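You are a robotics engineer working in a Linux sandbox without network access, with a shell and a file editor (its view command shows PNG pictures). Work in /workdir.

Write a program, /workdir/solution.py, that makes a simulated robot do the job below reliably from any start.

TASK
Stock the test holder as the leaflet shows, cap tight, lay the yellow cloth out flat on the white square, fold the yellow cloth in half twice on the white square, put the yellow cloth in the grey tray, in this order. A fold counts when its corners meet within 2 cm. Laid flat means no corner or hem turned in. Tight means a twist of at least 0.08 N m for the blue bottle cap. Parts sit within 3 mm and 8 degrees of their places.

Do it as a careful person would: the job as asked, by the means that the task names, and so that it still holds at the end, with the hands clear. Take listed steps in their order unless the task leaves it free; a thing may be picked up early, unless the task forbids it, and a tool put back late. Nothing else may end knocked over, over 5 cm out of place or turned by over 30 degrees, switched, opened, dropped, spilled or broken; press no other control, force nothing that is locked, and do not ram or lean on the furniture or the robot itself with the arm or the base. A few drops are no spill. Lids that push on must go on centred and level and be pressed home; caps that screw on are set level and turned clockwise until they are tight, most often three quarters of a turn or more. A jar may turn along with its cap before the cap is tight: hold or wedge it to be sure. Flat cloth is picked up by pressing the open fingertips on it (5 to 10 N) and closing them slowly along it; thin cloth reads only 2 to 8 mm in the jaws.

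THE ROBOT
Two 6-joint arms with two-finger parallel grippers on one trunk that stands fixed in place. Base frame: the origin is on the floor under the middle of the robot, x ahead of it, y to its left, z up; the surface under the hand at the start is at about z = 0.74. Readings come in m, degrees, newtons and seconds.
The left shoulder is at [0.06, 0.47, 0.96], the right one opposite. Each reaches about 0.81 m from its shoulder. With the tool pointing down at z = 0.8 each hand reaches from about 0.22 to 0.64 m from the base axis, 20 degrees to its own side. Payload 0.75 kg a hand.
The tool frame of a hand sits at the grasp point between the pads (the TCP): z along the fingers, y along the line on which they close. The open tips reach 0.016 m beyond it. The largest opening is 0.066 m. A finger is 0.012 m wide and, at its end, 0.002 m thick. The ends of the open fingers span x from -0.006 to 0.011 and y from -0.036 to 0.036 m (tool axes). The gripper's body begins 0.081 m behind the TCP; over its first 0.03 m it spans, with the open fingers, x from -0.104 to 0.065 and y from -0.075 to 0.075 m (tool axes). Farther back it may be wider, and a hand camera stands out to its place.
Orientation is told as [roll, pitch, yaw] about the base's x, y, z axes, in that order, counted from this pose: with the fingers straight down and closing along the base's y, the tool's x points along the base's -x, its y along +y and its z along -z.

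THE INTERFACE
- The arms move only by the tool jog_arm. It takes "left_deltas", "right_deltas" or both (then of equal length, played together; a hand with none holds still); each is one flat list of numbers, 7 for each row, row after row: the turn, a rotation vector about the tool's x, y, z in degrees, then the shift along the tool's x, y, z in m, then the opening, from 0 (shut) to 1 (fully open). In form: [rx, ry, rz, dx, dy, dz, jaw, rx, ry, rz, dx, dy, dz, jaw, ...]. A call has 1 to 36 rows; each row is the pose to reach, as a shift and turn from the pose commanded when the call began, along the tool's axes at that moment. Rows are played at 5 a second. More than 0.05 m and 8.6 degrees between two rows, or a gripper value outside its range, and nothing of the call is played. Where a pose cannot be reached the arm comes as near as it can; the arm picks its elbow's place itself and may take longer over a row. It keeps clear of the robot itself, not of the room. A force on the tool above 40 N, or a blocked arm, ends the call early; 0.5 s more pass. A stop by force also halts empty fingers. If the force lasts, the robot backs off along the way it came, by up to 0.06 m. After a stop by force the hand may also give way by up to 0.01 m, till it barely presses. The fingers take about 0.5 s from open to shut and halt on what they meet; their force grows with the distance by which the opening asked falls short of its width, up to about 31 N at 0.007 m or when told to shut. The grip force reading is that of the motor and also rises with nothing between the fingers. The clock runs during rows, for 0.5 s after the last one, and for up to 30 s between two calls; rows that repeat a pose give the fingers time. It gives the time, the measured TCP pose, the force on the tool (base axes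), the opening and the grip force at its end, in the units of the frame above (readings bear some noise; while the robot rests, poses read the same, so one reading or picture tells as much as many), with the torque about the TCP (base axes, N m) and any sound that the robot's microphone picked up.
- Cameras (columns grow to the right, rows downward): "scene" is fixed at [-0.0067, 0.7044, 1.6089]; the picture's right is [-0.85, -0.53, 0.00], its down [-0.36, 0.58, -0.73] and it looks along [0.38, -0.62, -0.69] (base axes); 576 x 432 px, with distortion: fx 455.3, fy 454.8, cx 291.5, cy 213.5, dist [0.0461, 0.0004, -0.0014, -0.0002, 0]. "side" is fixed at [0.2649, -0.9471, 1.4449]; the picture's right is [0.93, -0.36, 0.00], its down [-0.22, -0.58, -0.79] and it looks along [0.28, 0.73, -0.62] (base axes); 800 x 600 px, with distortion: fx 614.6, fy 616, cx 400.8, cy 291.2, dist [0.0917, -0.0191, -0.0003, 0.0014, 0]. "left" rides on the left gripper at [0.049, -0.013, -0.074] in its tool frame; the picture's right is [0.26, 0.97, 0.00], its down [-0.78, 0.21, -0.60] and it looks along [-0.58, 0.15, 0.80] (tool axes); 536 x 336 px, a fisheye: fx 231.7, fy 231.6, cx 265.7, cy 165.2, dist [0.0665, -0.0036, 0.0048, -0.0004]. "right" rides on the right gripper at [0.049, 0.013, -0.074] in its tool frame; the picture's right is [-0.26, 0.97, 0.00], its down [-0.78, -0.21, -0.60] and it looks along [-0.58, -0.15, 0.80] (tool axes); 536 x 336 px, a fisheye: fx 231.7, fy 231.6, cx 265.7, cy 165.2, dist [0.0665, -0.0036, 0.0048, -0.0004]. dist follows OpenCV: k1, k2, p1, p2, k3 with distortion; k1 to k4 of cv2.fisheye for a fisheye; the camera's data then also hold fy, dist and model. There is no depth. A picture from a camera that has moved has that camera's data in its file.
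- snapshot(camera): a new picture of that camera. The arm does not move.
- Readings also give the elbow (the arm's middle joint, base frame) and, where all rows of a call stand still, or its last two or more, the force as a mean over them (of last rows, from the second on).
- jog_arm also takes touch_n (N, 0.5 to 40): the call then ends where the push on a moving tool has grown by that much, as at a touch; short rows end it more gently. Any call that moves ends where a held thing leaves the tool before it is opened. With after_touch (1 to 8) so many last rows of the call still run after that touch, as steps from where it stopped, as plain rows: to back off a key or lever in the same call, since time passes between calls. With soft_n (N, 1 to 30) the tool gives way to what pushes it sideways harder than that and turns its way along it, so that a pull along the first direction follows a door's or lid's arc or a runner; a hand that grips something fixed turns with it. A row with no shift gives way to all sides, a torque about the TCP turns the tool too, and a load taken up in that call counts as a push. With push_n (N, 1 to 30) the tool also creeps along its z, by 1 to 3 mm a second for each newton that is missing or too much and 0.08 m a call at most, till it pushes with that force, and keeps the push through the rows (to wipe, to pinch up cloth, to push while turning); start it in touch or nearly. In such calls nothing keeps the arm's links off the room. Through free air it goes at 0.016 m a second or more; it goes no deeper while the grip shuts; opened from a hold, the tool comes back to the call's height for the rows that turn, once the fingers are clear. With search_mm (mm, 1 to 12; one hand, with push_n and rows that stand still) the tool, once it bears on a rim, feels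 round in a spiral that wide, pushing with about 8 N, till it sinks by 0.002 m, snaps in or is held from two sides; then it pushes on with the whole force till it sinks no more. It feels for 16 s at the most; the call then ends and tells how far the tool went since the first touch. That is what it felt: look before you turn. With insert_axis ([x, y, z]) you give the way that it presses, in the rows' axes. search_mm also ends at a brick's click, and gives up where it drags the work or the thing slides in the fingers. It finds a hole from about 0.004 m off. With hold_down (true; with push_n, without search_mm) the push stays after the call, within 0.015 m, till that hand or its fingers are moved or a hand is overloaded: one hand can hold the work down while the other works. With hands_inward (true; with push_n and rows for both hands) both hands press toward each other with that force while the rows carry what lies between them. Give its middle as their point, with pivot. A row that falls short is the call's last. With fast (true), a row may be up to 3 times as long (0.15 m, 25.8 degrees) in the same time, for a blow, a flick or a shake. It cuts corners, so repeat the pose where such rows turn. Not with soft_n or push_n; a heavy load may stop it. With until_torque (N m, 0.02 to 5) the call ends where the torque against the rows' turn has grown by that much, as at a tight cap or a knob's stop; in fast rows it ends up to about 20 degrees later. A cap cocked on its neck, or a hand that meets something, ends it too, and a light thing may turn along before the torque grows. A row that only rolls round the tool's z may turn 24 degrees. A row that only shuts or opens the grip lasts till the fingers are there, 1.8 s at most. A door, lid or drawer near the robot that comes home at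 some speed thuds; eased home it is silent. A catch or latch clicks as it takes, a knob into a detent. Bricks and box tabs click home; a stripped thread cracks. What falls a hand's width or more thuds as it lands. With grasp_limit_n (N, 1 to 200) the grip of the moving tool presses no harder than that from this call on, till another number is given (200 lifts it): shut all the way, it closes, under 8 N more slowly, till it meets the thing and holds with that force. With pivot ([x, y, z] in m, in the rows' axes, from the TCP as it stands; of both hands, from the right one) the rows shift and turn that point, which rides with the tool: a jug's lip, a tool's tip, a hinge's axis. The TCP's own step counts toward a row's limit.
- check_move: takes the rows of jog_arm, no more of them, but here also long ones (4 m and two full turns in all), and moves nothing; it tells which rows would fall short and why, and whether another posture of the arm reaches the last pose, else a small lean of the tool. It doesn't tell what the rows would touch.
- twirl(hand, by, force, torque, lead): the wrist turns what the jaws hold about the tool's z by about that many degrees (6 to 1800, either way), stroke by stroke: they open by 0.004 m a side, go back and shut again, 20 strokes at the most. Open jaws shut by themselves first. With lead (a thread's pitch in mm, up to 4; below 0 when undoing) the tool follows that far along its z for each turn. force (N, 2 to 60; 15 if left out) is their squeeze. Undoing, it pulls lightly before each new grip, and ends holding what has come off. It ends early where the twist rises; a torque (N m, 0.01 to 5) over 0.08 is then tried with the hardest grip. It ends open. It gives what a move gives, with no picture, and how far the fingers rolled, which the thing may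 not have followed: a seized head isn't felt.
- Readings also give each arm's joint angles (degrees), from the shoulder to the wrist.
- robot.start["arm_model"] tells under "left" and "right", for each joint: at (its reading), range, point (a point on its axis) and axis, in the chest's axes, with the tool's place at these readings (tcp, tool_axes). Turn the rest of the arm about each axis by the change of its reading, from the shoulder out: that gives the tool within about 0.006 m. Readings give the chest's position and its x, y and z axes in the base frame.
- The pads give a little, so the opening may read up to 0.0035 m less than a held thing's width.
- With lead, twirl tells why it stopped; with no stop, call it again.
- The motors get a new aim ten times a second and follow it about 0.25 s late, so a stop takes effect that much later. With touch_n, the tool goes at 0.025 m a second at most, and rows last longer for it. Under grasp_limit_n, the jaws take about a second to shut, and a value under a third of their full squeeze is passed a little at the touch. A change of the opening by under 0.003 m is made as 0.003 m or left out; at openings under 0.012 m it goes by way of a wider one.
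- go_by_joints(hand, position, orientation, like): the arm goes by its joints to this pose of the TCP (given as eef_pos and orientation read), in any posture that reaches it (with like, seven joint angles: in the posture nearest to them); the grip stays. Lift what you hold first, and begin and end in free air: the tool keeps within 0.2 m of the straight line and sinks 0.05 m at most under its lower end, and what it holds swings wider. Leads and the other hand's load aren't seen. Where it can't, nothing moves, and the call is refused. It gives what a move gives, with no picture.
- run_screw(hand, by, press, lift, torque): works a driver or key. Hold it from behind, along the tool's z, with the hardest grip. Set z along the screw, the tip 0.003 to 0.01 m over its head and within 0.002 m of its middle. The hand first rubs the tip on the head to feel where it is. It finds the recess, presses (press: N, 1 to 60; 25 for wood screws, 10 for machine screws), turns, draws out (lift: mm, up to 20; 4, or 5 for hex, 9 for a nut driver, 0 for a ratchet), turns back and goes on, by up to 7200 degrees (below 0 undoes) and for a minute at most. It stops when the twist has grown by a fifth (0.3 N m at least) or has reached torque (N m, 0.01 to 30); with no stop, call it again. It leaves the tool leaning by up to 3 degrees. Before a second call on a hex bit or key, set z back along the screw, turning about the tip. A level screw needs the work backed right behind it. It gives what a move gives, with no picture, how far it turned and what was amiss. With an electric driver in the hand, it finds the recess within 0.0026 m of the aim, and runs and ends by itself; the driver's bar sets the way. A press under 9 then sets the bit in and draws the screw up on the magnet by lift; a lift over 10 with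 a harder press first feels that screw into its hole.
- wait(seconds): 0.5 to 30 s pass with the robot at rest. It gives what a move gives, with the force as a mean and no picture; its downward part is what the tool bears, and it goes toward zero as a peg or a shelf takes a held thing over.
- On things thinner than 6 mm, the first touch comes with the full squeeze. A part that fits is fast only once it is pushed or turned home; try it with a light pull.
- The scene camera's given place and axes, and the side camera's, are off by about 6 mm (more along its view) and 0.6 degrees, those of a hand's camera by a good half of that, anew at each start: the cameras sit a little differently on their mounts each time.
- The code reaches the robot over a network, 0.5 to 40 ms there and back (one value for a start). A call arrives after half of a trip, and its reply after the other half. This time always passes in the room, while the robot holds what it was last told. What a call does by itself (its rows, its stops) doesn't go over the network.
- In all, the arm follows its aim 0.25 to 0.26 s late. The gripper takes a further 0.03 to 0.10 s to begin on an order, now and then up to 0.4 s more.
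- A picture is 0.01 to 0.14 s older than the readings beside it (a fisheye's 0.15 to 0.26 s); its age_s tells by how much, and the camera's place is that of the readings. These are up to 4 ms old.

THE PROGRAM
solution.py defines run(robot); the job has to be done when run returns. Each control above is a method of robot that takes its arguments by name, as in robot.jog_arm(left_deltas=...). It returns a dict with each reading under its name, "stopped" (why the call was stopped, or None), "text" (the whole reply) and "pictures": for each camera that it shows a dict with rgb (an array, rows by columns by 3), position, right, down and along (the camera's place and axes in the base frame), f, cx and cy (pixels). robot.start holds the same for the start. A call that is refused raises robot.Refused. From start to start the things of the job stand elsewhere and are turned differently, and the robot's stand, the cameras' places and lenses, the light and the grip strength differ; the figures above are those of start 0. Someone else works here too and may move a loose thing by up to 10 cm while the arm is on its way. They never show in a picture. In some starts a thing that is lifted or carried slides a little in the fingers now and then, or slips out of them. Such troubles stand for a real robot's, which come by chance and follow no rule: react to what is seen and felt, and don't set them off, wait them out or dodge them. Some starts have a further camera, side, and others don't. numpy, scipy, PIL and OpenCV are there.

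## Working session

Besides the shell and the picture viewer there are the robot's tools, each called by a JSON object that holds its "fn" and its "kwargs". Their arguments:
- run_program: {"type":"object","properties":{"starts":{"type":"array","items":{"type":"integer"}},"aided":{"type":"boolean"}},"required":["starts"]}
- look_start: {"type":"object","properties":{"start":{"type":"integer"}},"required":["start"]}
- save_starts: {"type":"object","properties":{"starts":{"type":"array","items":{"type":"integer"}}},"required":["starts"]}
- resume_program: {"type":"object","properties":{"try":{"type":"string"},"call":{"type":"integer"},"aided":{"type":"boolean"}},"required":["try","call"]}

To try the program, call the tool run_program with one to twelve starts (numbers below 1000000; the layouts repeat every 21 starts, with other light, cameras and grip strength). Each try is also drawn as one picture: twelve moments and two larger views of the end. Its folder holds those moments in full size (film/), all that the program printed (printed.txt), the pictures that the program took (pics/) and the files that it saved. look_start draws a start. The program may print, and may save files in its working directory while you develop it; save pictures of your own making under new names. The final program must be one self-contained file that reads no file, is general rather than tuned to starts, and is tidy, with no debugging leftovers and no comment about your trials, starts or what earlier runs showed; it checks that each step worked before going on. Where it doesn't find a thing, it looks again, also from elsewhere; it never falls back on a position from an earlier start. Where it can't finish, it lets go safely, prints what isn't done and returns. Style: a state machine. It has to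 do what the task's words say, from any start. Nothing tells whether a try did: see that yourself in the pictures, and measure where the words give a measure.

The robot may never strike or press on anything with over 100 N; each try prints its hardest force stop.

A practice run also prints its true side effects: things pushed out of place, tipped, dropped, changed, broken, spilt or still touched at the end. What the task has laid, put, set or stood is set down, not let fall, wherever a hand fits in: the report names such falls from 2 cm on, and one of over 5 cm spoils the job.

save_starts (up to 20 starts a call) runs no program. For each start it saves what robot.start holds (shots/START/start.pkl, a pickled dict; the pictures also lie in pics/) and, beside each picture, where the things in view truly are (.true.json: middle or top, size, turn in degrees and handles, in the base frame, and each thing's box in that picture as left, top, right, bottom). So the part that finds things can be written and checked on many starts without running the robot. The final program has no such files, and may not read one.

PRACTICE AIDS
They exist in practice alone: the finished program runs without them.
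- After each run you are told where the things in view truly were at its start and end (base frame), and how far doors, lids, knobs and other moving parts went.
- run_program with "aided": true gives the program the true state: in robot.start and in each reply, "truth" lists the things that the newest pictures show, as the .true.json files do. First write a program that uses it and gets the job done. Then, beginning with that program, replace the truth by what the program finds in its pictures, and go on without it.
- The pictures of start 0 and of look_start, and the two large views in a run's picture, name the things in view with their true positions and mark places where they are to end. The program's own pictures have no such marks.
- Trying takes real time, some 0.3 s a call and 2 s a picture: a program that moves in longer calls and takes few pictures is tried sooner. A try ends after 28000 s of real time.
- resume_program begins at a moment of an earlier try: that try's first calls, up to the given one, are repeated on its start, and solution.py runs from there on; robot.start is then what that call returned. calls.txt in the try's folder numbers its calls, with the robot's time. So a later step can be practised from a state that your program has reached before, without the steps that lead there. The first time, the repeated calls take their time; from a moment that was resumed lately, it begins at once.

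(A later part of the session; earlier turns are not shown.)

{"fn": "run_program", "kwargs": {"starts": [0,1,2,6,8,10,11,13,15,16,18,20], "aided": true}}

```text
start 0: the program ran to its end; ended at 1123 s after 720 calls; force stops 0; side effects: none; picture: runs/045_start0/film.png
truly, at the start (base frame, m): cleaner bottle middle [0.593, -0.317, 0.776], turned -40.0 degrees; black loupe middle [0.453, -0.145, 0.755], turned -119.0 degrees; orange brush middle [0.541, -0.136, 0.745], turned 144.0 degrees; green test cell middle [0.695, -0.495, 0.765], turned -111.0 degrees; green test cell middle [0.622, -0.463, 0.765], turned 171.0 degrees; green test cell middle [0.623, -0.372, 0.765], turned 175.0 degrees; blue bottle cap middle [0.637, -0.125, 0.747], turned -19.0 degrees; yellow cloth middle [0.479, -0.274, 0.762], its own corners [[0.45, -0.193, 0.741], [0.409, -0.285, 0.741], [0.429, -0.374, 0.742], [0.56, -0.272, 0.741]], 30% lying open; white square top [0.485, 0.04, 0.74], turned -90.0 degrees; grey tray top [0.405, -0.491, 0.743], turned -81.0 degrees; folded blue t-shirt middle [0.504, 0.686, 0.769], turned -89.0 degrees; grey tray middle [0.405, -0.491, 0.751], turned -81.0 degrees; blue t-shirt middle [0.555, 0.367, 0.757], its own corners (two of the hem, then the upper outer ends) [[0.4, 0.189, 0.767], [0.652, 0.311, 0.796], [0.694, 0.36, 0.799], [0.354, 0.491, 0.744]], the middle of its top edge [0.637, 0.487, 0.757], 30% lying open; silver power switch middle [0.355, -0.636, 0.757], turned -90.0 degrees; green safe speaker middle [0.397, -0.636, 0.756], turned -90.0 degrees; silver power switch middle [0.355, -0.672, 0.757], turned -90.0 degrees
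truly, at the end (base frame, m): cleaner bottle middle [0.581, -0.443, 0.782], turned -70.0 degrees; black loupe middle [0.587, -0.49, 0.761], turned 150.0 degrees; orange brush middle [0.551, -0.491, 0.794], turned -75.0 degrees; green test cell middle [0.591, -0.542, 0.771], turned 129.0 degrees; green test cell middle [0.558, -0.526, 0.771], turned 98.0 degrees; green test cell middle [0.559, -0.559, 0.771], turned 105.0 degrees; blue bottle cap middle [0.581, -0.443, 0.815], turned -109.0 degrees; yellow cloth middle [0.483, 0.039, 0.746], its own corners [[0.582, 0.173, 0.741], [0.396, 0.133, 0.74], [0.363, -0.096, 0.741], [0.585, -0.079, 0.741]], 81% lying open; white square top [0.485, 0.04, 0.74], turned -90.0 degrees; grey tray top [0.405, -0.491, 0.743], turned -81.0 degrees; blue t-shirt middle [0.555, 0.367, 0.757], its own corners (two of the hem, then the upper outer ends) [[0.4, 0.189, 0.767], [0.652, 0.311, 0.796], [0.694, 0.36, 0.799], [0.354, 0.491, 0.744]], the middle of its top edge [0.637, 0.487, 0.757], 30% lying open; grey tray middle [0.405, -0.491, 0.751], turned -81.0 degrees

start 1: the program ran to its end; ended at 1564 s after 1050 calls; force stops 0; side effects: none; picture: runs/045_start1/film.png
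truly, at the start (base frame, m): cleaner bottle middle [0.586, -0.096, 0.776], turned -33.0 degrees; black loupe middle [0.498, -0.082, 0.755], turned -76.0 degrees; orange brush middle [0.658, 0.141, 0.745], turned 175.0 degrees; green test cell middle [0.593, -0.278, 0.765], turned -64.0 degrees; green test cell middle [0.562, 0.115, 0.765], turned 105.0 degrees; green test cell middle [0.649, -0.166, 0.765], turned -7.0 degrees; blue bottle cap middle [0.578, -0.015, 0.747], turned 134.0 degrees; yellow cloth middle [0.405, 0.03, 0.759], its own corners [[0.364, 0.095, 0.741], [0.334, 0.008, 0.752], [0.403, -0.068, 0.741], [0.49, 0.042, 0.741]], 28% lying open; white square top [0.435, 0.29, 0.74], turned -90.0 degrees; grey tray top [0.363, -0.223, 0.743], turned -88.0 degrees; bare safe cover middle [0.355, -0.765, 0.749], turned -90.0 degrees; bare safe cover middle [0.355, -0.61, 0.749], turned -90.0 degrees; silver power switch middle [0.305, -0.494, 0.757], turned -90.0 degrees; green safe speaker middle [0.347, -0.494, 0.756], turned -90.0 degrees; silver power switch middle [0.305, -0.458, 0.757], turned -90.0 degrees; bare safe cover middle [0.535, -0.765, 0.749], turned -90.0 degrees
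truly, at the end (base frame, m): cleaner bottle middle [0.532, -0.193, 0.782], turned 180.0 degrees; black loupe middle [0.538, -0.241, 0.761], turned 124.0 degrees; orange brush middle [0.501, -0.24, 0.794], turned -95.0 degrees; green test cell middle [0.509, -0.276, 0.771], turned 16.0 degrees; green test cell middle [0.509, -0.309, 0.771], turned 75.0 degrees; green test cell middle [0.541, -0.292, 0.771], turned 70.0 degrees; blue bottle cap middle [0.532, -0.193, 0.815], turned 143.0 degrees; yellow cloth middle [0.418, 0.259, 0.742], its own corners [[0.291, 0.387, 0.745], [0.303, 0.137, 0.753], [0.542, 0.138, 0.756], [0.527, 0.366, 0.741]], 96% lying open; white square top [0.435, 0.29, 0.74], turned -90.0 degrees; grey tray top [0.363, -0.223, 0.743], turned -88.0 degrees; blue t-shirt middle [0.505, 0.617, 0.757], its own corners (two of the hem, then the upper outer ends) [[0.35, 0.439, 0.767], [0.602, 0.561, 0.796], [0.644, 0.61, 0.799], [0.304, 0.741, 0.744]], the middle of its top edge [0.587, 0.737, 0.757], 30% lying open; grey tray middle [0.363, -0.223, 0.751], turned -88.0 degrees

start 2: the program ran to its end; ended at 698 s after 557 calls; force stops 0; side effects: none; picture: runs/045_start2/film.png
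truly, at the start (base frame, m): cleaner bottle middle [0.612, -0.317, 0.776], turned 20.0 degrees; black loupe middle [0.719, -0.291, 0.755], turned 46.0 degrees; orange brush middle [0.652, -0.107, 0.745], turned 159.0 degrees; green test cell middle [0.715, -0.377, 0.765], turned -28.0 degrees; green test cell middle [0.64, -0.222, 0.765], turned -161.0 degrees; green test cell middle [0.668, -0.452, 0.765], turned 160.0 degrees; blue bottle cap middle [0.504, -0.081, 0.747], turned -51.0 degrees; yellow cloth middle [0.432, -0.211, 0.761], its own corners [[0.395, -0.139, 0.741], [0.36, -0.226, 0.741], [0.415, -0.286, 0.742], [0.481, -0.215, 0.747]], 27% lying open; white square top [0.485, 0.09, 0.74], turned -90.0 degrees; grey tray top [0.409, -0.452, 0.743], turned -85.0 degrees; grey tray middle [0.409, -0.452, 0.751], turned -85.0 degrees; silver power switch middle [0.355, -0.586, 0.757], turned -90.0 degrees; green safe speaker middle [0.397, -0.586, 0.756], turned -90.0 degrees; silver power switch middle [0.355, -0.622, 0.757], turned -90.0 degrees; green safe speaker middle [0.397, -0.622, 0.756], turned -90.0 degrees
truly, at the end (base frame, m): cleaner bottle middle [0.581, -0.394, 0.782], turned -25.0 degrees; black loupe middle [0.588, -0.441, 0.761], turned 51.0 degrees; orange brush middle [0.516, -0.5, 0.745], turned 17.0 degrees; green test cell middle [0.715, -0.377, 0.765], turned -28.0 degrees; green test cell middle [0.64, -0.222, 0.765], turned -161.0 degrees; green test cell middle [0.668, -0.452, 0.765], turned 160.0 degrees; blue bottle cap middle [0.581, -0.394, 0.815], turned 120.0 degrees; yellow cloth middle [0.395, -0.074, 0.751], its own corners [[0.355, 0.074, 0.741], [0.333, -0.06, 0.741], [0.386, -0.226, 0.741], [0.458, -0.131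, 0.741]], 46% lying open; white square top [0.485, 0.09, 0.74], turned -90.0 degrees; grey tray top [0.409, -0.452, 0.743], turned -85.0 degrees; blue t-shirt middle [0.555, 0.417, 0.757], its own corners (two of the hem, then the upper outer ends) [[0.4, 0.239, 0.767], [0.652, 0.361, 0.796], [0.694, 0.41, 0.799], [0.354, 0.541, 0.744]], the middle of its top edge [0.637, 0.537, 0.757], 30% lying open; folded blue t-shirt middle [0.504, 0.736, 0.769], turned -89.0 degrees; folded blue t-shirt middle [0.509, 0.742, 0.75], turned -91.0 degrees; grey tray middle [0.409, -0.452, 0.751], turned -85.0 degrees

start 6: the program ran to its end; ended at 771 s after 559 calls; force stops 0; side effects: none; picture: runs/045_start6/film.png
truly, at the start (base frame, m): cleaner bottle middle [0.618, 0.063, 0.776], turned 121.0 degrees; black loupe middle [0.602, -0.254, 0.755], turned -174.0 degrees; orange brush middle [0.608, -0.128, 0.745], turned 167.0 degrees; green test cell middle [0.534, -0.172, 0.765], turned 75.0 degrees; green test cell middle [0.674, -0.495, 0.765], turned 153.0 degrees; green test cell middle [0.661, -0.172, 0.765], turned 8.0 degrees; blue bottle cap middle [0.471, -0.144, 0.747], turned 136.0 degrees; yellow cloth middle [0.39, -0.142, 0.759], its own corners [[0.314, -0.067, 0.741], [0.306, -0.149, 0.741], [0.335, -0.207, 0.748], [0.419, -0.18, 0.746]], 29% lying open; white square top [0.435, 0.09, 0.74], turned -90.0 degrees; grey tray top [0.368, -0.437, 0.743], turned -101.0 degrees; grey tray middle [0.368, -0.437, 0.751], turned -101.0 degrees; green safe speaker middle [0.347, -0.586, 0.756], turned -90.0 degrees; silver power switch middle [0.305, -0.586, 0.757], turned -90.0 degrees; green safe speaker middle [0.347, -0.622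, 0.756], turned -90.0 degrees; silver power switch middle [0.305, -0.622, 0.757], turned -90.0 degrees; white parts board middle [0.325, -0.64, 0.747], turned -90.0 degrees
truly, at the end (base frame, m): cleaner bottle middle [0.531, -0.393, 0.782], turned -38.0 degrees; black loupe middle [0.602, -0.254, 0.755], turned -174.0 degrees; orange brush middle [0.608, -0.128, 0.745], turned 167.0 degrees; green test cell middle [0.534, -0.172, 0.765], turned 75.0 degrees; green test cell middle [0.674, -0.495, 0.765], turned 153.0 degrees; green test cell middle [0.661, -0.172, 0.765], turned 8.0 degrees; blue bottle cap middle [0.35, -0.289, 0.752], turned -57.0 degrees; yellow cloth middle [0.421, 0.017, 0.748], its own corners [[0.373, 0.121, 0.741], [0.309, 0.032, 0.741], [0.347, -0.108, 0.741], [0.502, -0.08, 0.742]], 52% lying open; white square top [0.435, 0.09, 0.74], turned -90.0 degrees; grey tray top [0.368, -0.437, 0.743], turned -101.0 degrees; blue t-shirt middle [0.505, 0.417, 0.757], its own corners (two of the hem, then the upper outer ends) [[0.35, 0.239, 0.767], [0.602, 0.361, 0.796], [0.644, 0.41, 0.799], [0.304, 0.541, 0.744]], the middle of its top edge [0.587, 0.537, 0.757], 30% lying open; folded blue t-shirt middle [0.454, 0.736, 0.769], turned -89.0 degrees; folded blue t-shirt middle [0.459, 0.742, 0.75], turned -91.0 degrees; leaflet middle [0.809, -0.266, 0.873], turned -87.0 degrees; yellow box middle [0.7, 0.645, 0.752], turned -86.0 degrees; grey tray middle [0.368, -0.437, 0.751], turned -101.0 degrees

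start 8: the program ran to its end; ended at 410 s after 307 calls; force stops 0; side effects: wj cloth tray tipped; picture: runs/045_start8/film.png
truly, at the start (base frame, m): cleaner bottle middle [0.558, -0.158, 0.776], turned 9.0 degrees; black loupe middle [0.626, -0.383, 0.755], turned 43.0 degrees; orange brush middle [0.614, 0.062, 0.745], turned 151.0 degrees; green test cell middle [0.592, -0.101, 0.765], turned -90.0 degrees; green test cell middle [0.627, -0.273, 0.765], turned 44.0 degrees; green test cell middle [0.508, -0.202, 0.765], turned -108.0 degrees; blue bottle cap middle [0.619, -0.219, 0.747], turned 4.0 degrees; yellow cloth middle [0.371, -0.04, 0.764], its own corners [[0.355, 0.029, 0.741], [0.305, -0.061, 0.741], [0.345, -0.109, 0.746], [0.435, -0.011, 0.741]], 25% lying open; white square top [0.435, 0.19, 0.74], turned -90.0 degrees; grey tray top [0.369, -0.341, 0.743], turned -89.0 degrees; grey tray middle [0.369, -0.341, 0.751], turned -89.0 degrees; green safe speaker middle [0.347, -0.486, 0.756], turned -90.0 degrees; silver power switch middle [0.305, -0.486, 0.757], turned -90.0 degrees; green safe speaker middle [0.347, -0.522, 0.756], turned -90.0 degrees; silver power switch middle [0.305, -0.522, 0.757], turned -90.0 degrees; green safe speaker middle [0.347, -0.558, 0.756], turned -90.0 degrees
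truly, at the end (base frame, m): cleaner bottle middle [0.532, -0.293, 0.782], turned -149.0 degrees; black loupe middle [0.538, -0.341, 0.761], turned -17.0 degrees; orange brush middle [0.614, 0.062, 0.745], turned 151.0 degrees; green test cell middle [0.592, -0.101, 0.765], turned -90.0 degrees; green test cell middle [0.627, -0.273, 0.765], turned 44.0 degrees; green test cell middle [0.508, -0.202, 0.765], turned -108.0 degrees; blue bottle cap middle [0.532, -0.293, 0.815], turned -14.0 degrees; yellow cloth middle [0.373, -0.191, 0.752], its own corners [[0.276, -0.127, 0.741], [0.318, -0.242, 0.744], [0.369, -0.253, 0.746], [0.408, -0.074, 0.741]], 36% lying open; white square top [0.435, 0.19, 0.74], turned -90.0 degrees; grey tray top [0.372, -0.53, 0.777], turned 95.0 degrees; blue t-shirt middle [0.505, 0.517, 0.757], its own corners (two of the hem, then the upper outer ends) [[0.35, 0.339, 0.767], [0.602, 0.461, 0.796], [0.644, 0.51, 0.799], [0.304, 0.641, 0.744]], the middle of its top edge [0.587, 0.637, 0.757], 30% lying open; leaflet middle [0.787, -0.122, 0.873], turned -91.0 degrees; folded blue t-shirt middle [0.454, 0.836, 0.769], turned -89.0 degrees; folded blue t-shirt middle [0.459, 0.842, 0.75], turned -91.0 degrees

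start 10: the program ran to its end; ended at 1066 s after 725 calls; force stops 0; side effects: none; picture: runs/045_start10/film.png
truly, at the start (base frame, m): cleaner bottle middle [0.61, -0.25, 0.776], turned -19.0 degrees; black loupe middle [0.549, -0.187, 0.755], turned 160.0 degrees; orange brush middle [0.633, -0.099, 0.745], turned 160.0 degrees; green test cell middle [0.476, 0.021, 0.765], turned -178.0 degrees; green test cell middle [0.476, -0.265, 0.765], turned -162.0 degrees; green test cell middle [0.542, 0.006, 0.765], turned -61.0 degrees; blue bottle cap middle [0.502, -0.037, 0.747], turned -15.0 degrees; yellow cloth middle [0.363, -0.093, 0.757], its own corners [[0.356, -0.013, 0.741], [0.308, -0.088, 0.741], [0.33, -0.181, 0.741], [0.457, -0.091, 0.74]], 26% lying open; white square top [0.435, 0.19, 0.74], turned -90.0 degrees; grey tray top [0.365, -0.345, 0.743], turned -90.0 degrees; grey tray middle [0.365, -0.345, 0.751], turned -90.0 degrees; green safe speaker middle [0.347, -0.486, 0.756], turned -90.0 degrees; silver power switch middle [0.305, -0.486, 0.757], turned -90.0 degrees; green safe speaker middle [0.347, -0.522, 0.756], turned -90.0 degrees; silver power switch middle [0.305, -0.522, 0.757], turned -90.0 degrees; white parts board middle [0.325, -0.54, 0.747], turned -90.0 degrees
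truly, at the end (base frame, m): cleaner bottle middle [0.531, -0.294, 0.782], turned 69.0 degrees; black loupe middle [0.537, -0.341, 0.761], turned 81.0 degrees; orange brush middle [0.501, -0.341, 0.794], turned 135.0 degrees; green test cell middle [0.463, -0.202, 0.765], turned -105.0 degrees; green test cell middle [0.509, -0.376, 0.771], turned 129.0 degrees; green test cell middle [0.467, -0.402, 0.747], turned 167.0 degrees; blue bottle cap middle [0.531, -0.294, 0.815], turned 132.0 degrees; yellow cloth middle [0.363, -0.093, 0.757], its own corners [[0.356, -0.013, 0.741], [0.308, -0.088, 0.741], [0.33, -0.181, 0.741], [0.457, -0.091, 0.74]], 26% lying open; white square top [0.435, 0.19, 0.74], turned -90.0 degrees; grey tray top [0.365, -0.345, 0.743], turned -90.0 degrees; blue t-shirt middle [0.505, 0.517, 0.757], its own corners (two of the hem, then the upper outer ends) [[0.35, 0.339, 0.767], [0.602, 0.461, 0.796], [0.644, 0.51, 0.799], [0.304, 0.641, 0.744]], the middle of its top edge [0.587, 0.637, 0.757], 30% lying open; grey tray middle [0.365, -0.345, 0.751], turned -90.0 degrees; leaflet middle [0.813, -0.144, 0.873], turned -88.0 degrees; folded blue t-shirt middle [0.454, 0.836, 0.769], turned -89.0 degrees; folded blue t-shirt middle [0.459, 0.842, 0.75], turned -91.0 degrees

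start 11: the program ran to its end; ended at 966 s after 631 calls; force stops 0; side effects: none; picture: runs/045_start11/film.png
truly, at the start (base frame, m): cleaner bottle middle [0.536, -0.027, 0.776], turned -150.0 degrees; black loupe middle [0.56, -0.093, 0.755], turned -1.0 degrees; orange brush middle [0.644, 0.083, 0.745], turned -154.0 degrees; green test cell middle [0.481, -0.048, 0.765], turned 105.0 degrees; green test cell middle [0.558, -0.214, 0.765], turned 167.0 degrees; green test cell middle [0.647, -0.263, 0.765], turned -12.0 degrees; blue bottle cap middle [0.615, -0.078, 0.747], turned -133.0 degrees; yellow cloth middle [0.418, -0.134, 0.759], its own corners [[0.39, -0.066, 0.741], [0.351, -0.146, 0.741], [0.384, -0.208, 0.741], [0.489, -0.103, 0.741]], 27% lying open; white square top [0.435, 0.19, 0.74], turned -90.0 degrees; grey tray top [0.358, -0.337, 0.743], turned -88.0 degrees; grey tray middle [0.358, -0.337, 0.751], turned -88.0 degrees; silver power switch middle [0.305, -0.486, 0.757], turned -90.0 degrees; green safe speaker middle [0.347, -0.486, 0.756], turned -90.0 degrees; silver power switch middle [0.305, -0.522, 0.757], turned -90.0 degrees; green safe speaker middle [0.347, -0.522, 0.756], turned -90.0 degrees
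truly, at the end (base frame, m): cleaner bottle middle [0.531, -0.293, 0.782], turned 20.0 degrees; black loupe middle [0.538, -0.341, 0.761], turned 129.0 degrees; orange brush middle [0.502, -0.341, 0.794], turned 107.0 degrees; green test cell middle [0.508, -0.409, 0.771], turned 174.0 degrees; green test cell middle [0.509, -0.375, 0.771], turned 67.0 degrees; green test cell middle [0.54, -0.391, 0.771], turned 178.0 degrees; blue bottle cap middle [0.531, -0.293, 0.815], turned -78.0 degrees; yellow cloth middle [0.373, -0.335, 0.748], its own corners [[0.436, -0.297, 0.756], [0.44, -0.283, 0.754], [0.44, -0.292, 0.76], [0.44, -0.29, 0.763]], 26% lying open; white square top [0.435, 0.19, 0.74], turned -90.0 degrees; grey tray top [0.358, -0.337, 0.743], turned -88.0 degrees; blue t-shirt middle [0.505, 0.518, 0.757], its own corners (two of the hem, then the upper outer ends) [[0.349, 0.339, 0.767], [0.602, 0.461, 0.796], [0.644, 0.511, 0.799], [0.304, 0.641, 0.744]], the middle of its top edge [0.587, 0.637, 0.757], 30% lying open; grey tray middle [0.358, -0.337, 0.751], turned -88.0 degrees; folded blue t-shirt middle [0.453, 0.836, 0.769], turned -89.0 degrees; folded blue t-shirt middle [0.459, 0.843, 0.75], turned -91.0 degrees; leaflet middle [0.814, -0.233, 0.873], turned -89.0 degrees

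start 13: the program ran to its end; ended at 1115 s after 735 calls; force stops 0; side effects: none; picture: runs/045_start13/film.png
truly, at the start (base frame, m): cleaner bottle middle [0.643, -0.404, 0.776], turned -37.0 degrees; black loupe middle [0.618, 0.021, 0.755], turned 108.0 degrees; orange brush middle [0.621, -0.13, 0.745], turned 144.0 degrees; green test cell middle [0.505, -0.318, 0.765], turned -17.0 degrees; green test cell middle [0.553, -0.302, 0.765], turned -105.0 degrees; green test cell middle [0.499, -0.147, 0.765], turned 49.0 degrees; blue bottle cap middle [0.439, -0.139, 0.747], turned -59.0 degrees; yellow cloth middle [0.326, -0.176, 0.756], its own corners [[0.301, -0.089, 0.741], [0.253, -0.193, 0.745], [0.298, -0.258, 0.741], [0.417, -0.181, 0.74]], 28% lying open; white square top [0.435, 0.09, 0.74], turned -90.0 degrees; grey tray top [0.359, -0.455, 0.743], turned -92.0 degrees; folded blue t-shirt middle [0.454, 0.736, 0.769], turned -89.0 degrees; folded blue t-shirt middle [0.459, 0.742, 0.75], turned -91.0 degrees; blue t-shirt middle [0.505, 0.417, 0.757], its own corners (two of the hem, then the upper outer ends) [[0.35, 0.239, 0.767], [0.602, 0.361, 0.796], [0.644, 0.41, 0.799], [0.304, 0.541, 0.744]], the middle of its top edge [0.587, 0.537, 0.757], 30% lying open; grey tray middle [0.359, -0.455, 0.751], turned -92.0 degrees; yellow box middle [0.7, 0.645, 0.752], turned -86.0 degrees; silver power switch middle [0.305, -0.586, 0.757], turned -90.0 degrees
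truly, at the end (base frame, m): cleaner bottle middle [0.531, -0.393, 0.782], turned 147.0 degrees; black loupe middle [0.536, -0.441, 0.761], turned -113.0 degrees; orange brush middle [0.501, -0.441, 0.794], turned -75.0 degrees; green test cell middle [0.509, -0.475, 0.771], turned -107.0 degrees; green test cell middle [0.542, -0.491, 0.771], turned -134.0 degrees; green test cell middle [0.509, -0.508, 0.771], turned -49.0 degrees; blue bottle cap middle [0.531, -0.393, 0.815], turned 34.0 degrees; yellow cloth middle [0.385, 0.019, 0.746], its own corners [[0.439, -0.052, 0.743], [0.437, -0.024, 0.746], [0.432, -0.052, 0.743], [0.446, -0.042, 0.741]], 26% lying open; white square top [0.435, 0.09, 0.74], turned -90.0 degrees; grey tray top [0.359, -0.455, 0.743], turned -92.0 degrees; blue t-shirt middle [0.505, 0.417, 0.757], its own corners (two of the hem, then the upper outer ends) [[0.35, 0.239, 0.767], [0.602, 0.361, 0.796], [0.644, 0.41, 0.799], [0.304, 0.541, 0.744]], the middle of its top edge [0.587, 0.537, 0.757], 30% lying open; grey tray middle [0.359, -0.455, 0.751], turned -92.0 degrees

start 15: the program ran to its end; ended at 1099 s after 710 calls; force stops 0; side effects: none; picture: runs/045_start15/film.png
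truly, at the start (base frame, m): cleaner bottle middle [0.625, -0.287, 0.776], turned 125.0 degrees; black loupe middle [0.651, -0.17, 0.755], turned -129.0 degrees; orange brush middle [0.664, 0.16, 0.745], turned -149.0 degrees; green test cell middle [0.649, -0.062, 0.765], turned -21.0 degrees; green test cell middle [0.489, 0.051, 0.765], turned 126.0 degrees; green test cell middle [0.586, -0.075, 0.765], turned -27.0 degrees; blue bottle cap middle [0.57, 0.007, 0.747], turned -134.0 degrees; yellow cloth middle [0.355, -0.017, 0.76], its own corners [[0.33, 0.058, 0.741], [0.283, -0.035, 0.741], [0.31, -0.116, 0.741], [0.432, -0.044, 0.741]], 29% lying open; white square top [0.435, 0.29, 0.74], turned -90.0 degrees; grey tray top [0.37, -0.237, 0.743], turned -96.0 degrees; bare safe cover middle [0.355, -0.765, 0.749], turned -90.0 degrees; bare safe cover middle [0.355, -0.61, 0.749], turned -90.0 degrees; silver power switch middle [0.305, -0.494, 0.757], turned -90.0 degrees; green safe speaker middle [0.347, -0.494, 0.756], turned -90.0 degrees; bare safe cover middle [0.535, -0.765, 0.749], turned -90.0 degrees; silver power switch middle [0.305, -0.458, 0.757], turned -90.0 degrees
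truly, at the end (base frame, m): cleaner bottle middle [0.531, -0.193, 0.782], turned 5.0 degrees; black loupe middle [0.537, -0.241, 0.761], turned -41.0 degrees; orange brush middle [0.501, -0.241, 0.794], turned -72.0 degrees; green test cell middle [0.547, -0.269, 0.753], turned -91.0 degrees; green test cell middle [0.469, -0.266, 0.747], turned 7.0 degrees; green test cell middle [0.509, -0.275, 0.771], turned 138.0 degrees; blue bottle cap middle [0.531, -0.193, 0.815], turned -65.0 degrees; yellow cloth middle [0.368, -0.166, 0.754], its own corners [[0.303, -0.037, 0.741], [0.289, -0.095, 0.741], [0.359, -0.325, 0.745], [0.479, -0.171, 0.747]], 47% lying open; white square top [0.435, 0.29, 0.74], turned -90.0 degrees; grey tray top [0.367, -0.247, 0.743], turned -98.0 degrees; blue t-shirt middle [0.505, 0.617, 0.757], its own corners (two of the hem, then the upper outer ends) [[0.35, 0.439, 0.767], [0.602, 0.561, 0.796], [0.644, 0.61, 0.799], [0.304, 0.741, 0.744]], the middle of its top edge [0.587, 0.737, 0.757], 30% lying open; grey tray middle [0.367, -0.247, 0.751], turned -98.0 degrees; leaflet middle [0.811, -0.119, 0.873], turned -89.0 degrees; green safe speaker middle [0.347, -0.386, 0.756], turned -90.0 degrees; silver power switch middle [0.305, -0.386, 0.757], turned -90.0 degrees; green safe speaker middle [0.347, -0.422, 0.756], turned -90.0 degrees

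start 16: the program ran to its end; ended at 1140 s after 730 calls; force stops 0; side effects: none; picture: runs/045_start16/film.png
truly, at the start (base frame, m): cleaner bottle middle [0.605, 0.042, 0.776], turned -97.0 degrees; black loupe middle [0.566, -0.04, 0.755], turned -123.0 degrees; orange brush middle [0.526, -0.176, 0.745], turned -163.0 degrees; green test cell middle [0.636, -0.341, 0.765], turned 168.0 degrees; green test cell middle [0.668, -0.265, 0.765], turned 13.0 degrees; green test cell middle [0.605, -0.249, 0.765], turned -104.0 degrees; blue bottle cap middle [0.612, -0.21, 0.747], turned -96.0 degrees; yellow cloth middle [0.423, -0.118, 0.757], its own corners [[0.381, -0.038, 0.741], [0.351, -0.106, 0.741], [0.357, -0.192, 0.742], [0.519, -0.118, 0.741]], 34% lying open; white square top [0.435, 0.14, 0.74], turned -90.0 degrees; grey tray top [0.366, -0.378, 0.743], turned -86.0 degrees; folded blue t-shirt middle [0.454, 0.786, 0.769], turned -89.0 degrees; folded blue t-shirt middle [0.459, 0.792, 0.75], turned -91.0 degrees; blue t-shirt middle [0.505, 0.467, 0.757], its own corners (two of the hem, then the upper outer ends) [[0.35, 0.289, 0.767], [0.602, 0.411, 0.796], [0.644, 0.46, 0.799], [0.304, 0.591, 0.744]], the middle of its top edge [0.587, 0.587, 0.757], 30% lying open; grey tray middle [0.366, -0.378, 0.751], turned -86.0 degrees; silver power switch middle [0.305, -0.536, 0.757], turned -90.0 degrees; green safe speaker middle [0.347, -0.536, 0.756], turned -90.0 degrees
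truly, at the end (base frame, m): cleaner bottle middle [0.531, -0.343, 0.782], turned 1.0 degrees; black loupe middle [0.537, -0.391, 0.761], turned -43.0 degrees; orange brush middle [0.501, -0.391, 0.794], turned 125.0 degrees; green test cell middle [0.508, -0.425, 0.771], turned 18.0 degrees; green test cell middle [0.509, -0.459, 0.771], turned -57.0 degrees; green test cell middle [0.541, -0.441, 0.771], turned 127.0 degrees; blue bottle cap middle [0.531, -0.343, 0.815], turned -49.0 degrees; yellow cloth middle [0.435, 0.048, 0.749], its own corners [[0.325, -0.08, 0.745], [0.542, -0.047, 0.758], [0.561, 0.164, 0.741], [0.316, 0.16, 0.752]], 79% lying open; white square top [0.435, 0.14, 0.74], turned -90.0 degrees; grey tray top [0.365, -0.051, 0.743], turned -84.0 degrees; grey tray middle [0.365, -0.051, 0.751], turned -84.0 degrees; blue t-shirt middle [0.505, 0.467, 0.757], its own corners (two of the hem, then the upper outer ends) [[0.35, 0.289, 0.767], [0.602, 0.411, 0.796], [0.644, 0.46, 0.799], [0.304, 0.591, 0.744]], the middle of its top edge [0.587, 0.587, 0.757], 30% lying open

start 18: the program ran to its end; ended at 683 s after 512 calls; force stops 0; side effects: none; picture: runs/045_start18/film.png
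truly, at the start (base frame, m): cleaner bottle middle [0.423, -0.111, 0.776], turned -80.0 degrees; black loupe middle [0.596, -0.335, 0.755], turned -140.0 degrees; orange brush middle [0.666, -0.169, 0.745], turned 165.0 degrees; green test cell middle [0.593, -0.194, 0.765], turned 135.0 degrees; green test cell middle [0.661, -0.248, 0.765], turned -134.0 degrees; green test cell middle [0.576, -0.157, 0.765], turned 48.0 degrees; blue bottle cap middle [0.549, -0.276, 0.747], turned 136.0 degrees; yellow cloth middle [0.358, -0.22, 0.757], its own corners [[0.351, -0.138, 0.741], [0.29, -0.207, 0.741], [0.312, -0.292, 0.741], [0.442, -0.264, 0.741]], 29% lying open; white square top [0.435, 0.09, 0.74], turned -90.0 degrees; grey tray top [0.348, -0.413, 0.743], turned -88.0 degrees; grey tray middle [0.348, -0.413, 0.751], turned -88.0 degrees; silver power switch middle [0.305, -0.586, 0.757], turned -90.0 degrees; green safe speaker middle [0.347, -0.586, 0.756], turned -90.0 degrees; silver power switch middle [0.305, -0.622, 0.757], turned -90.0 degrees; green safe speaker middle [0.347, -0.622, 0.756], turned -90.0 degrees; white parts board middle [0.325, -0.64, 0.747], turned -90.0 degrees
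truly, at the end (base frame, m): cleaner bottle middle [0.531, -0.393, 0.782], turned -101.0 degrees; black loupe middle [0.537, -0.441, 0.761], turned 130.0 degrees; orange brush middle [0.666, -0.169, 0.745], turned 165.0 degrees; green test cell middle [0.593, -0.194, 0.765], turned 135.0 degrees; green test cell middle [0.661, -0.248, 0.765], turned -134.0 degrees; green test cell middle [0.576, -0.157, 0.765], turned 48.0 degrees; blue bottle cap middle [0.531, -0.393, 0.815], turned -45.0 degrees; yellow cloth middle [0.39, -0.016, 0.75], its own corners [[0.439, 0.147, 0.746], [0.401, 0.052, 0.748], [0.292, -0.159, 0.759], [0.457, -0.06, 0.741]], 46% lying open; white square top [0.435, 0.09, 0.74], turned -90.0 degrees; grey tray top [0.348, -0.413, 0.743], turned -88.0 degrees; blue t-shirt middle [0.505, 0.417, 0.757], its own corners (two of the hem, then the upper outer ends) [[0.35, 0.239, 0.767], [0.602, 0.361, 0.796], [0.644, 0.41, 0.799], [0.304, 0.541, 0.744]], the middle of its top edge [0.587, 0.537, 0.757], 30% lying open; folded blue t-shirt middle [0.454, 0.736, 0.769], turned -89.0 degrees; folded blue t-shirt middle [0.459, 0.742, 0.75], turned -91.0 degrees; grey tray middle [0.348, -0.413, 0.751], turned -88.0 degrees; leaflet middle [0.804, -0.296, 0.873], turned -90.0 degrees; yellow box middle [0.7, 0.645, 0.752], turned -86.0 degrees

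start 20: the program ran to its end; ended at 1118 s after 704 calls; force stops 0; side effects: none; picture: runs/045_start20/film.png
truly, at the start (base frame, m): cleaner bottle middle [0.651, -0.262, 0.776], turned 111.0 degrees; black loupe middle [0.642, -0.42, 0.755], turned -36.0 degrees; orange brush middle [0.651, -0.118, 0.745], turned -173.0 degrees; green test cell middle [0.54, -0.139, 0.765], turned 113.0 degrees; green test cell middle [0.542, -0.196, 0.765], turned 35.0 degrees; green test cell middle [0.524, -0.287, 0.765], turned -71.0 degrees; blue bottle cap middle [0.574, -0.263, 0.747], turned -92.0 degrees; yellow cloth middle [0.343, -0.18, 0.758], its own corners [[0.353, -0.098, 0.741], [0.293, -0.173, 0.741], [0.294, -0.266, 0.741], [0.431, -0.177, 0.741]], 28% lying open; white square top [0.435, 0.09, 0.74], turned -90.0 degrees; grey tray top [0.346, -0.416, 0.743], turned -87.0 degrees; grey tray middle [0.346, -0.416, 0.751], turned -87.0 degrees; green safe speaker middle [0.347, -0.586, 0.756], turned -90.0 degrees; silver power switch middle [0.305, -0.586, 0.757], turned -90.0 degrees; green safe speaker middle [0.347, -0.622, 0.756], turned -90.0 degrees; silver power switch middle [0.305, -0.622, 0.757], turned -90.0 degrees; white parts board middle [0.325, -0.64, 0.747], turned -90.0 degrees
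truly, at the end (base frame, m): cleaner bottle middle [0.532, -0.393, 0.782], turned -165.0 degrees; black loupe middle [0.538, -0.441, 0.761], turned 45.0 degrees; orange brush middle [0.501, -0.441, 0.794], turned 120.0 degrees; green test cell middle [0.509, -0.51, 0.771], turned 94.0 degrees; green test cell middle [0.542, -0.491, 0.771], turned 6.0 degrees; green test cell middle [0.509, -0.475, 0.771], turned -160.0 degrees; blue bottle cap middle [0.532, -0.393, 0.815], turned 1.0 degrees; yellow cloth middle [0.426, 0.085, 0.742], its own corners [[0.304, 0.216, 0.741], [0.561, 0.201, 0.741], [0.554, -0.031, 0.741], [0.3, -0.042, 0.747]], 94% lying open; white square top [0.435, 0.09, 0.74], turned -90.0 degrees; grey tray top [0.346, -0.416, 0.743], turned -87.0 degrees; blue t-shirt middle [0.505, 0.417, 0.757], its own corners (two of the hem, then the upper outer ends) [[0.35, 0.239, 0.767], [0.602, 0.361, 0.796], [0.644, 0.41, 0.799], [0.304, 0.541, 0.744]], the middle of its top edge [0.587, 0.537, 0.757], 30% lying open; grey tray middle [0.346, -0.416, 0.751], turned -87.0 degrees
```

```bash
cd /workdir; for s in 2 6 8; do echo "=== $s"; grep -v -E "^ +(sits|twist|gripped|pick|enter|home) " runs/045_start$s/out.txt | cut -c1-220 | head -60; done
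```

```text
=== 2
60 60.2 SURVEY bench 0.7385 sq [493, 97] aim [493, 91] tray [425, -446] seated 0 cell[685,-443,762] cell[731,-367,762] bottle[626,-308,775] cell[654,-212,763] loupe[734,-280,753] brush[664,-97,743]90 cap[515,-73,746]
60 60.2 bottle right [626, -308, 775] direct lean [15, 15] askew 0
      hold 0.5 [-0.661  0.927  0.416] 0.1
80 97.7 cap right [515, -73, 746] [350, -80, 746] lean [15, 15] askew 0
      hold 0.62 [-1.72   0.262  1.091] 0.4
93 121.7 cap right [350, -80, 746] direct lean [0, 0] askew 0
      hold 0.28 [1.253 0.057 1.392] 0.6
      slid? 0.63 [-0.968  0.383  6.548] 0.5
144 180.8 loupe right [734, -280, 753] direct lean [45, 45] askew 0
      hold 0.45 [-2.561  0.846  0.283] 1.4
163 204.9 brush right [664, -97, 743] direct lean [36, 55] askew 20
pick up: the fingers did not find the brush
FAULT 170 [('r', 'stopped in row 3 (right hand): the held thing left the tool; the comma')]
231 277.8 SURVEY bench 0.7385 sq [493, 97] aim [493, 91] tray [424, -446] seated 3 cell[684,-443,762] cell[731,-367,762] cell[654,-212,762] brush[668,-98,744]90
231 277.8 brush right [668, -98, 744] direct lean [46, 45] askew 20
      hold 0.13 [-0.619  0.259 -0.233] 0.0
      slid? 0.34 [12.297  0.205  9.937] 13.9
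      searched [ 0.176  2.081 -6.684] [-2.99 -1.19  7.34]
seat: the brush has slipped out of the fingers
FAULT 246 [('r', 'stopped in row 3 (right hand): the held thing left the tool; the comma')]
327 386.8 SURVEY bench 0.7385 sq [493, 97] aim [493, 91] tray [425, -446] seated 3 cell[684,-442,762] cell[730,-366,762] cell[653,-212,763] brush[532,-493,743]90
the brush is out of reach
408 482.1 SURVEY bench 0.7385 sq [493, 97] aim [493, 91] tray [425, -446] seated 3 cell[685,-442,762] cell[730,-366,762] cell[654,-212,763] brush[532,-493,743]90
the brush is out of reach
      took 0.046 [('r', 0.0027)]
497 615.3 SURVEY bench 0.7385 sq [493, 97] aim [493, 91] tray [424, -446] seated 3 cell[685,-443,762] cell[731,-367,762] cell[654,-212,762] brush[532,-493,743]90
the brush is out of reach
557 697.5 SURVEY bench 0.7385 sq [493, 97] aim [493, 91] tray [425, -446] seated 3 cell[685,-442,762] cell[731,-366,762] cell[654,-212,763] brush[532,-493,743]90
STOPPED
KeyboardInterrupt
END 557 697.5
=== 6
59 59.3 SURVEY bench 0.7382 sq [438, 87] aim [438, 81] tray [366, -440] seated 0 cell[535,-175,762] cell[673,-500,762] cell[662,-177,761] bottle[621,59,774] loupe[602,-258,753] brush[609,-133,743]90 cap[472,-147,745]
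59 59.3 bottle left [621, 59, 774] [350, 10, 773] lean [30, 30] askew 0
      hold 0.52 [-0.274  0.588 -0.504] 0.9
73 104.8 bottle right [350, 10, 773] direct lean [0, 0] askew 0
      hold 0.75 [ 0.409  0.527 -1.571] 0.5
95 134.4 cap right [472, -147, 745] direct lean [0, 0] askew 0
      hold 0.2 [0.004 0.068 0.26 ] 0.2
      slid? 0.28 [-0.47  -0.157  3.309] 6.9
      searched [ 0.914  1.007 -0.106] [-0.79 -0.48 10.  ]
      hold 0.2 [-0.886  0.137 -0.126] 0.3
      slid? 0.27 [-2.159 -0.179  2.436] 15.3
      searched [ 0.561 -0.775 -0.566] [-0.18 -0.27 10.01]
      hold 0.16 [-0.45   0.027 -0.3  ] 0.2
      slid? 0.25 [-2.029  0.093 12.532] 7.1
      searched [ 0.716 -0.95  -0.653] [-0.61 -0.41  9.93]
put cap on: the cap does not go onto the bottle
FAULT 135 []
      hold 0.16 [-0.087 -0.02  -0.163] 0.0
      slid? 0.2 [1.974 0.034 4.737] 15.1
225 325.3 SURVEY bench 0.7382 sq [438, 87] aim [438, 81] tray [366, -440] seated 1 cell[662,-177,762] cell[535,-175,762] cell[673,-500,762] loupe[602,-258,753] brush[610,-133,743]90 cap[469,-148,752]46
225 325.3 cap right [469, -148, 752] [470, -290, 746] lean [16, 30] askew 0
      hold 0.21 [ 2.029 -0.089 -0.129] 0.1
      slid? 0.47 [-8.387  0.071  9.307] 7.2
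239 361.4 cap right [470, -290, 746] direct lean [0, 0] askew 0
pick up: the cap is not where it was
FAULT 242 []
322 442.5 SURVEY bench 0.7382 sq [438, 87] aim [438, 81] tray [366, -439] seated 1 cell[672,-500,762] cell[662,-177,761] cell[535,-176,762] loupe[602,-258,753] cap[485,-301,750]93 brush[610,-131,743]90
322 442.5 cap right [485, -301, 750] [350, -290, 751] lean [3, 0] askew 0
      hold 0.57 [-0.031  0.523 -0.433] 0.8
the cap is out of reach
414 557.7 SURVEY bench 0.7382 sq [438, 87] aim [438, 81] tray [366, -440] seated 1 cell[673,-501,761] cell[663,-177,761] cell[535,-175,762] loupe[602,-259,753] cap[350,-291,750]91 brush[609,-133,743]90
the cap is out of reach
      took 0.046 [('l', 0.0015)]
500 681.6 SURVEY bench 0.7382 sq [438, 87] aim [438, 81] tray [366, -440] seated 1 cell[535,-175,762] cell[662,-177,762] cell[673,-501,762] cap[350,-291,751]90 loupe[602,-258,753] brush[610,-132,743]90
the cap is out of reach
559 771.4 SURVEY bench 0.7382 sq [438, 87] aim [438, 81] tray [366, -439] seated 1 cell[662,-177,761] cell[673,-500,762] cell[535,-175,762] cap[350,-291,751]90 loupe[602,-258,753] brush[609,-132,743]90
STOPPED
KeyboardInterrupt
END 559 771.4
=== 8
60 61.3 SURVEY bench 0.7414 sq [440, 185] aim [440, 179] tray [367, -344] seated 0 cap[618,-225,749] cell[507,-207,766] cell[592,-107,766] cell[625,-279,766] bottle[557,-164,779] loupe[623,-390,758] brush[617,55,746]90
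60 61.3 bottle right [557, -164, 779] direct lean [0, 0] askew 0
      hold 0.74 [-0.28   0.293  1.064] 0.7
80 102.0 cap right [618, -225, 749] [410, -200, 749] lean [15, 15] askew 0
      hold 0.68 [0.018 0.587 0.208] 0.2
95 125.7 cap right [410, -200, 749] direct lean [0, 0] askew 0
      hold 0.59 [-2.661  0.387  1.323] 0.4
145 186.2 loupe right [623, -390, 758] direct lean [0, 0] askew 0
      hold 0.43 [ 0.948  0.811 -1.156] 0.7
the brush is out of reach
224 277.0 SURVEY bench 0.7414 sq [440, 185] aim [440, 179] tray [367, -344] seated 3 cell[508,-207,766] cell[626,-279,766] cell[592,-107,766] brush[617,55,746]90
the brush is out of reach
      took 0.046 [('r', 0.0032)]
survey: the holder, the square or the tray is not to be seen
FAULT 307 []
Traceback (most recent call last):
  File "solution.py", line 2744, in run
    job.run()
    ~~~~~~~^^
  File "solution.py", line 2471, in run
    note(state=state)
    ~~~~^^^^^^^^^^^^^
  File "solution.py", line 2708, in note
    D.states.append((len(rb.log)+D.base,round(rb.t,1),rb.tag,snapshot_job(J)))
                                                             ~~~~~~~~~~~~^^^
  File "solution.py", line 2690, in snapshot_job
    return dict(x=W.estimate.x,cov=W.estimate.cov,bench=W.bench,clutter=W.clutter.astype(np.float16),heap=W.heap.astype(np.float16),bare=W.bare,fix=[(k.origin,k.axes) for k in (W.holder,W.tray,W.square)],
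                                                                                                                                                      ^^^^^^^^
AttributeError: 'NoneType' object has no attribute 'origin'
END 307 409.9
```

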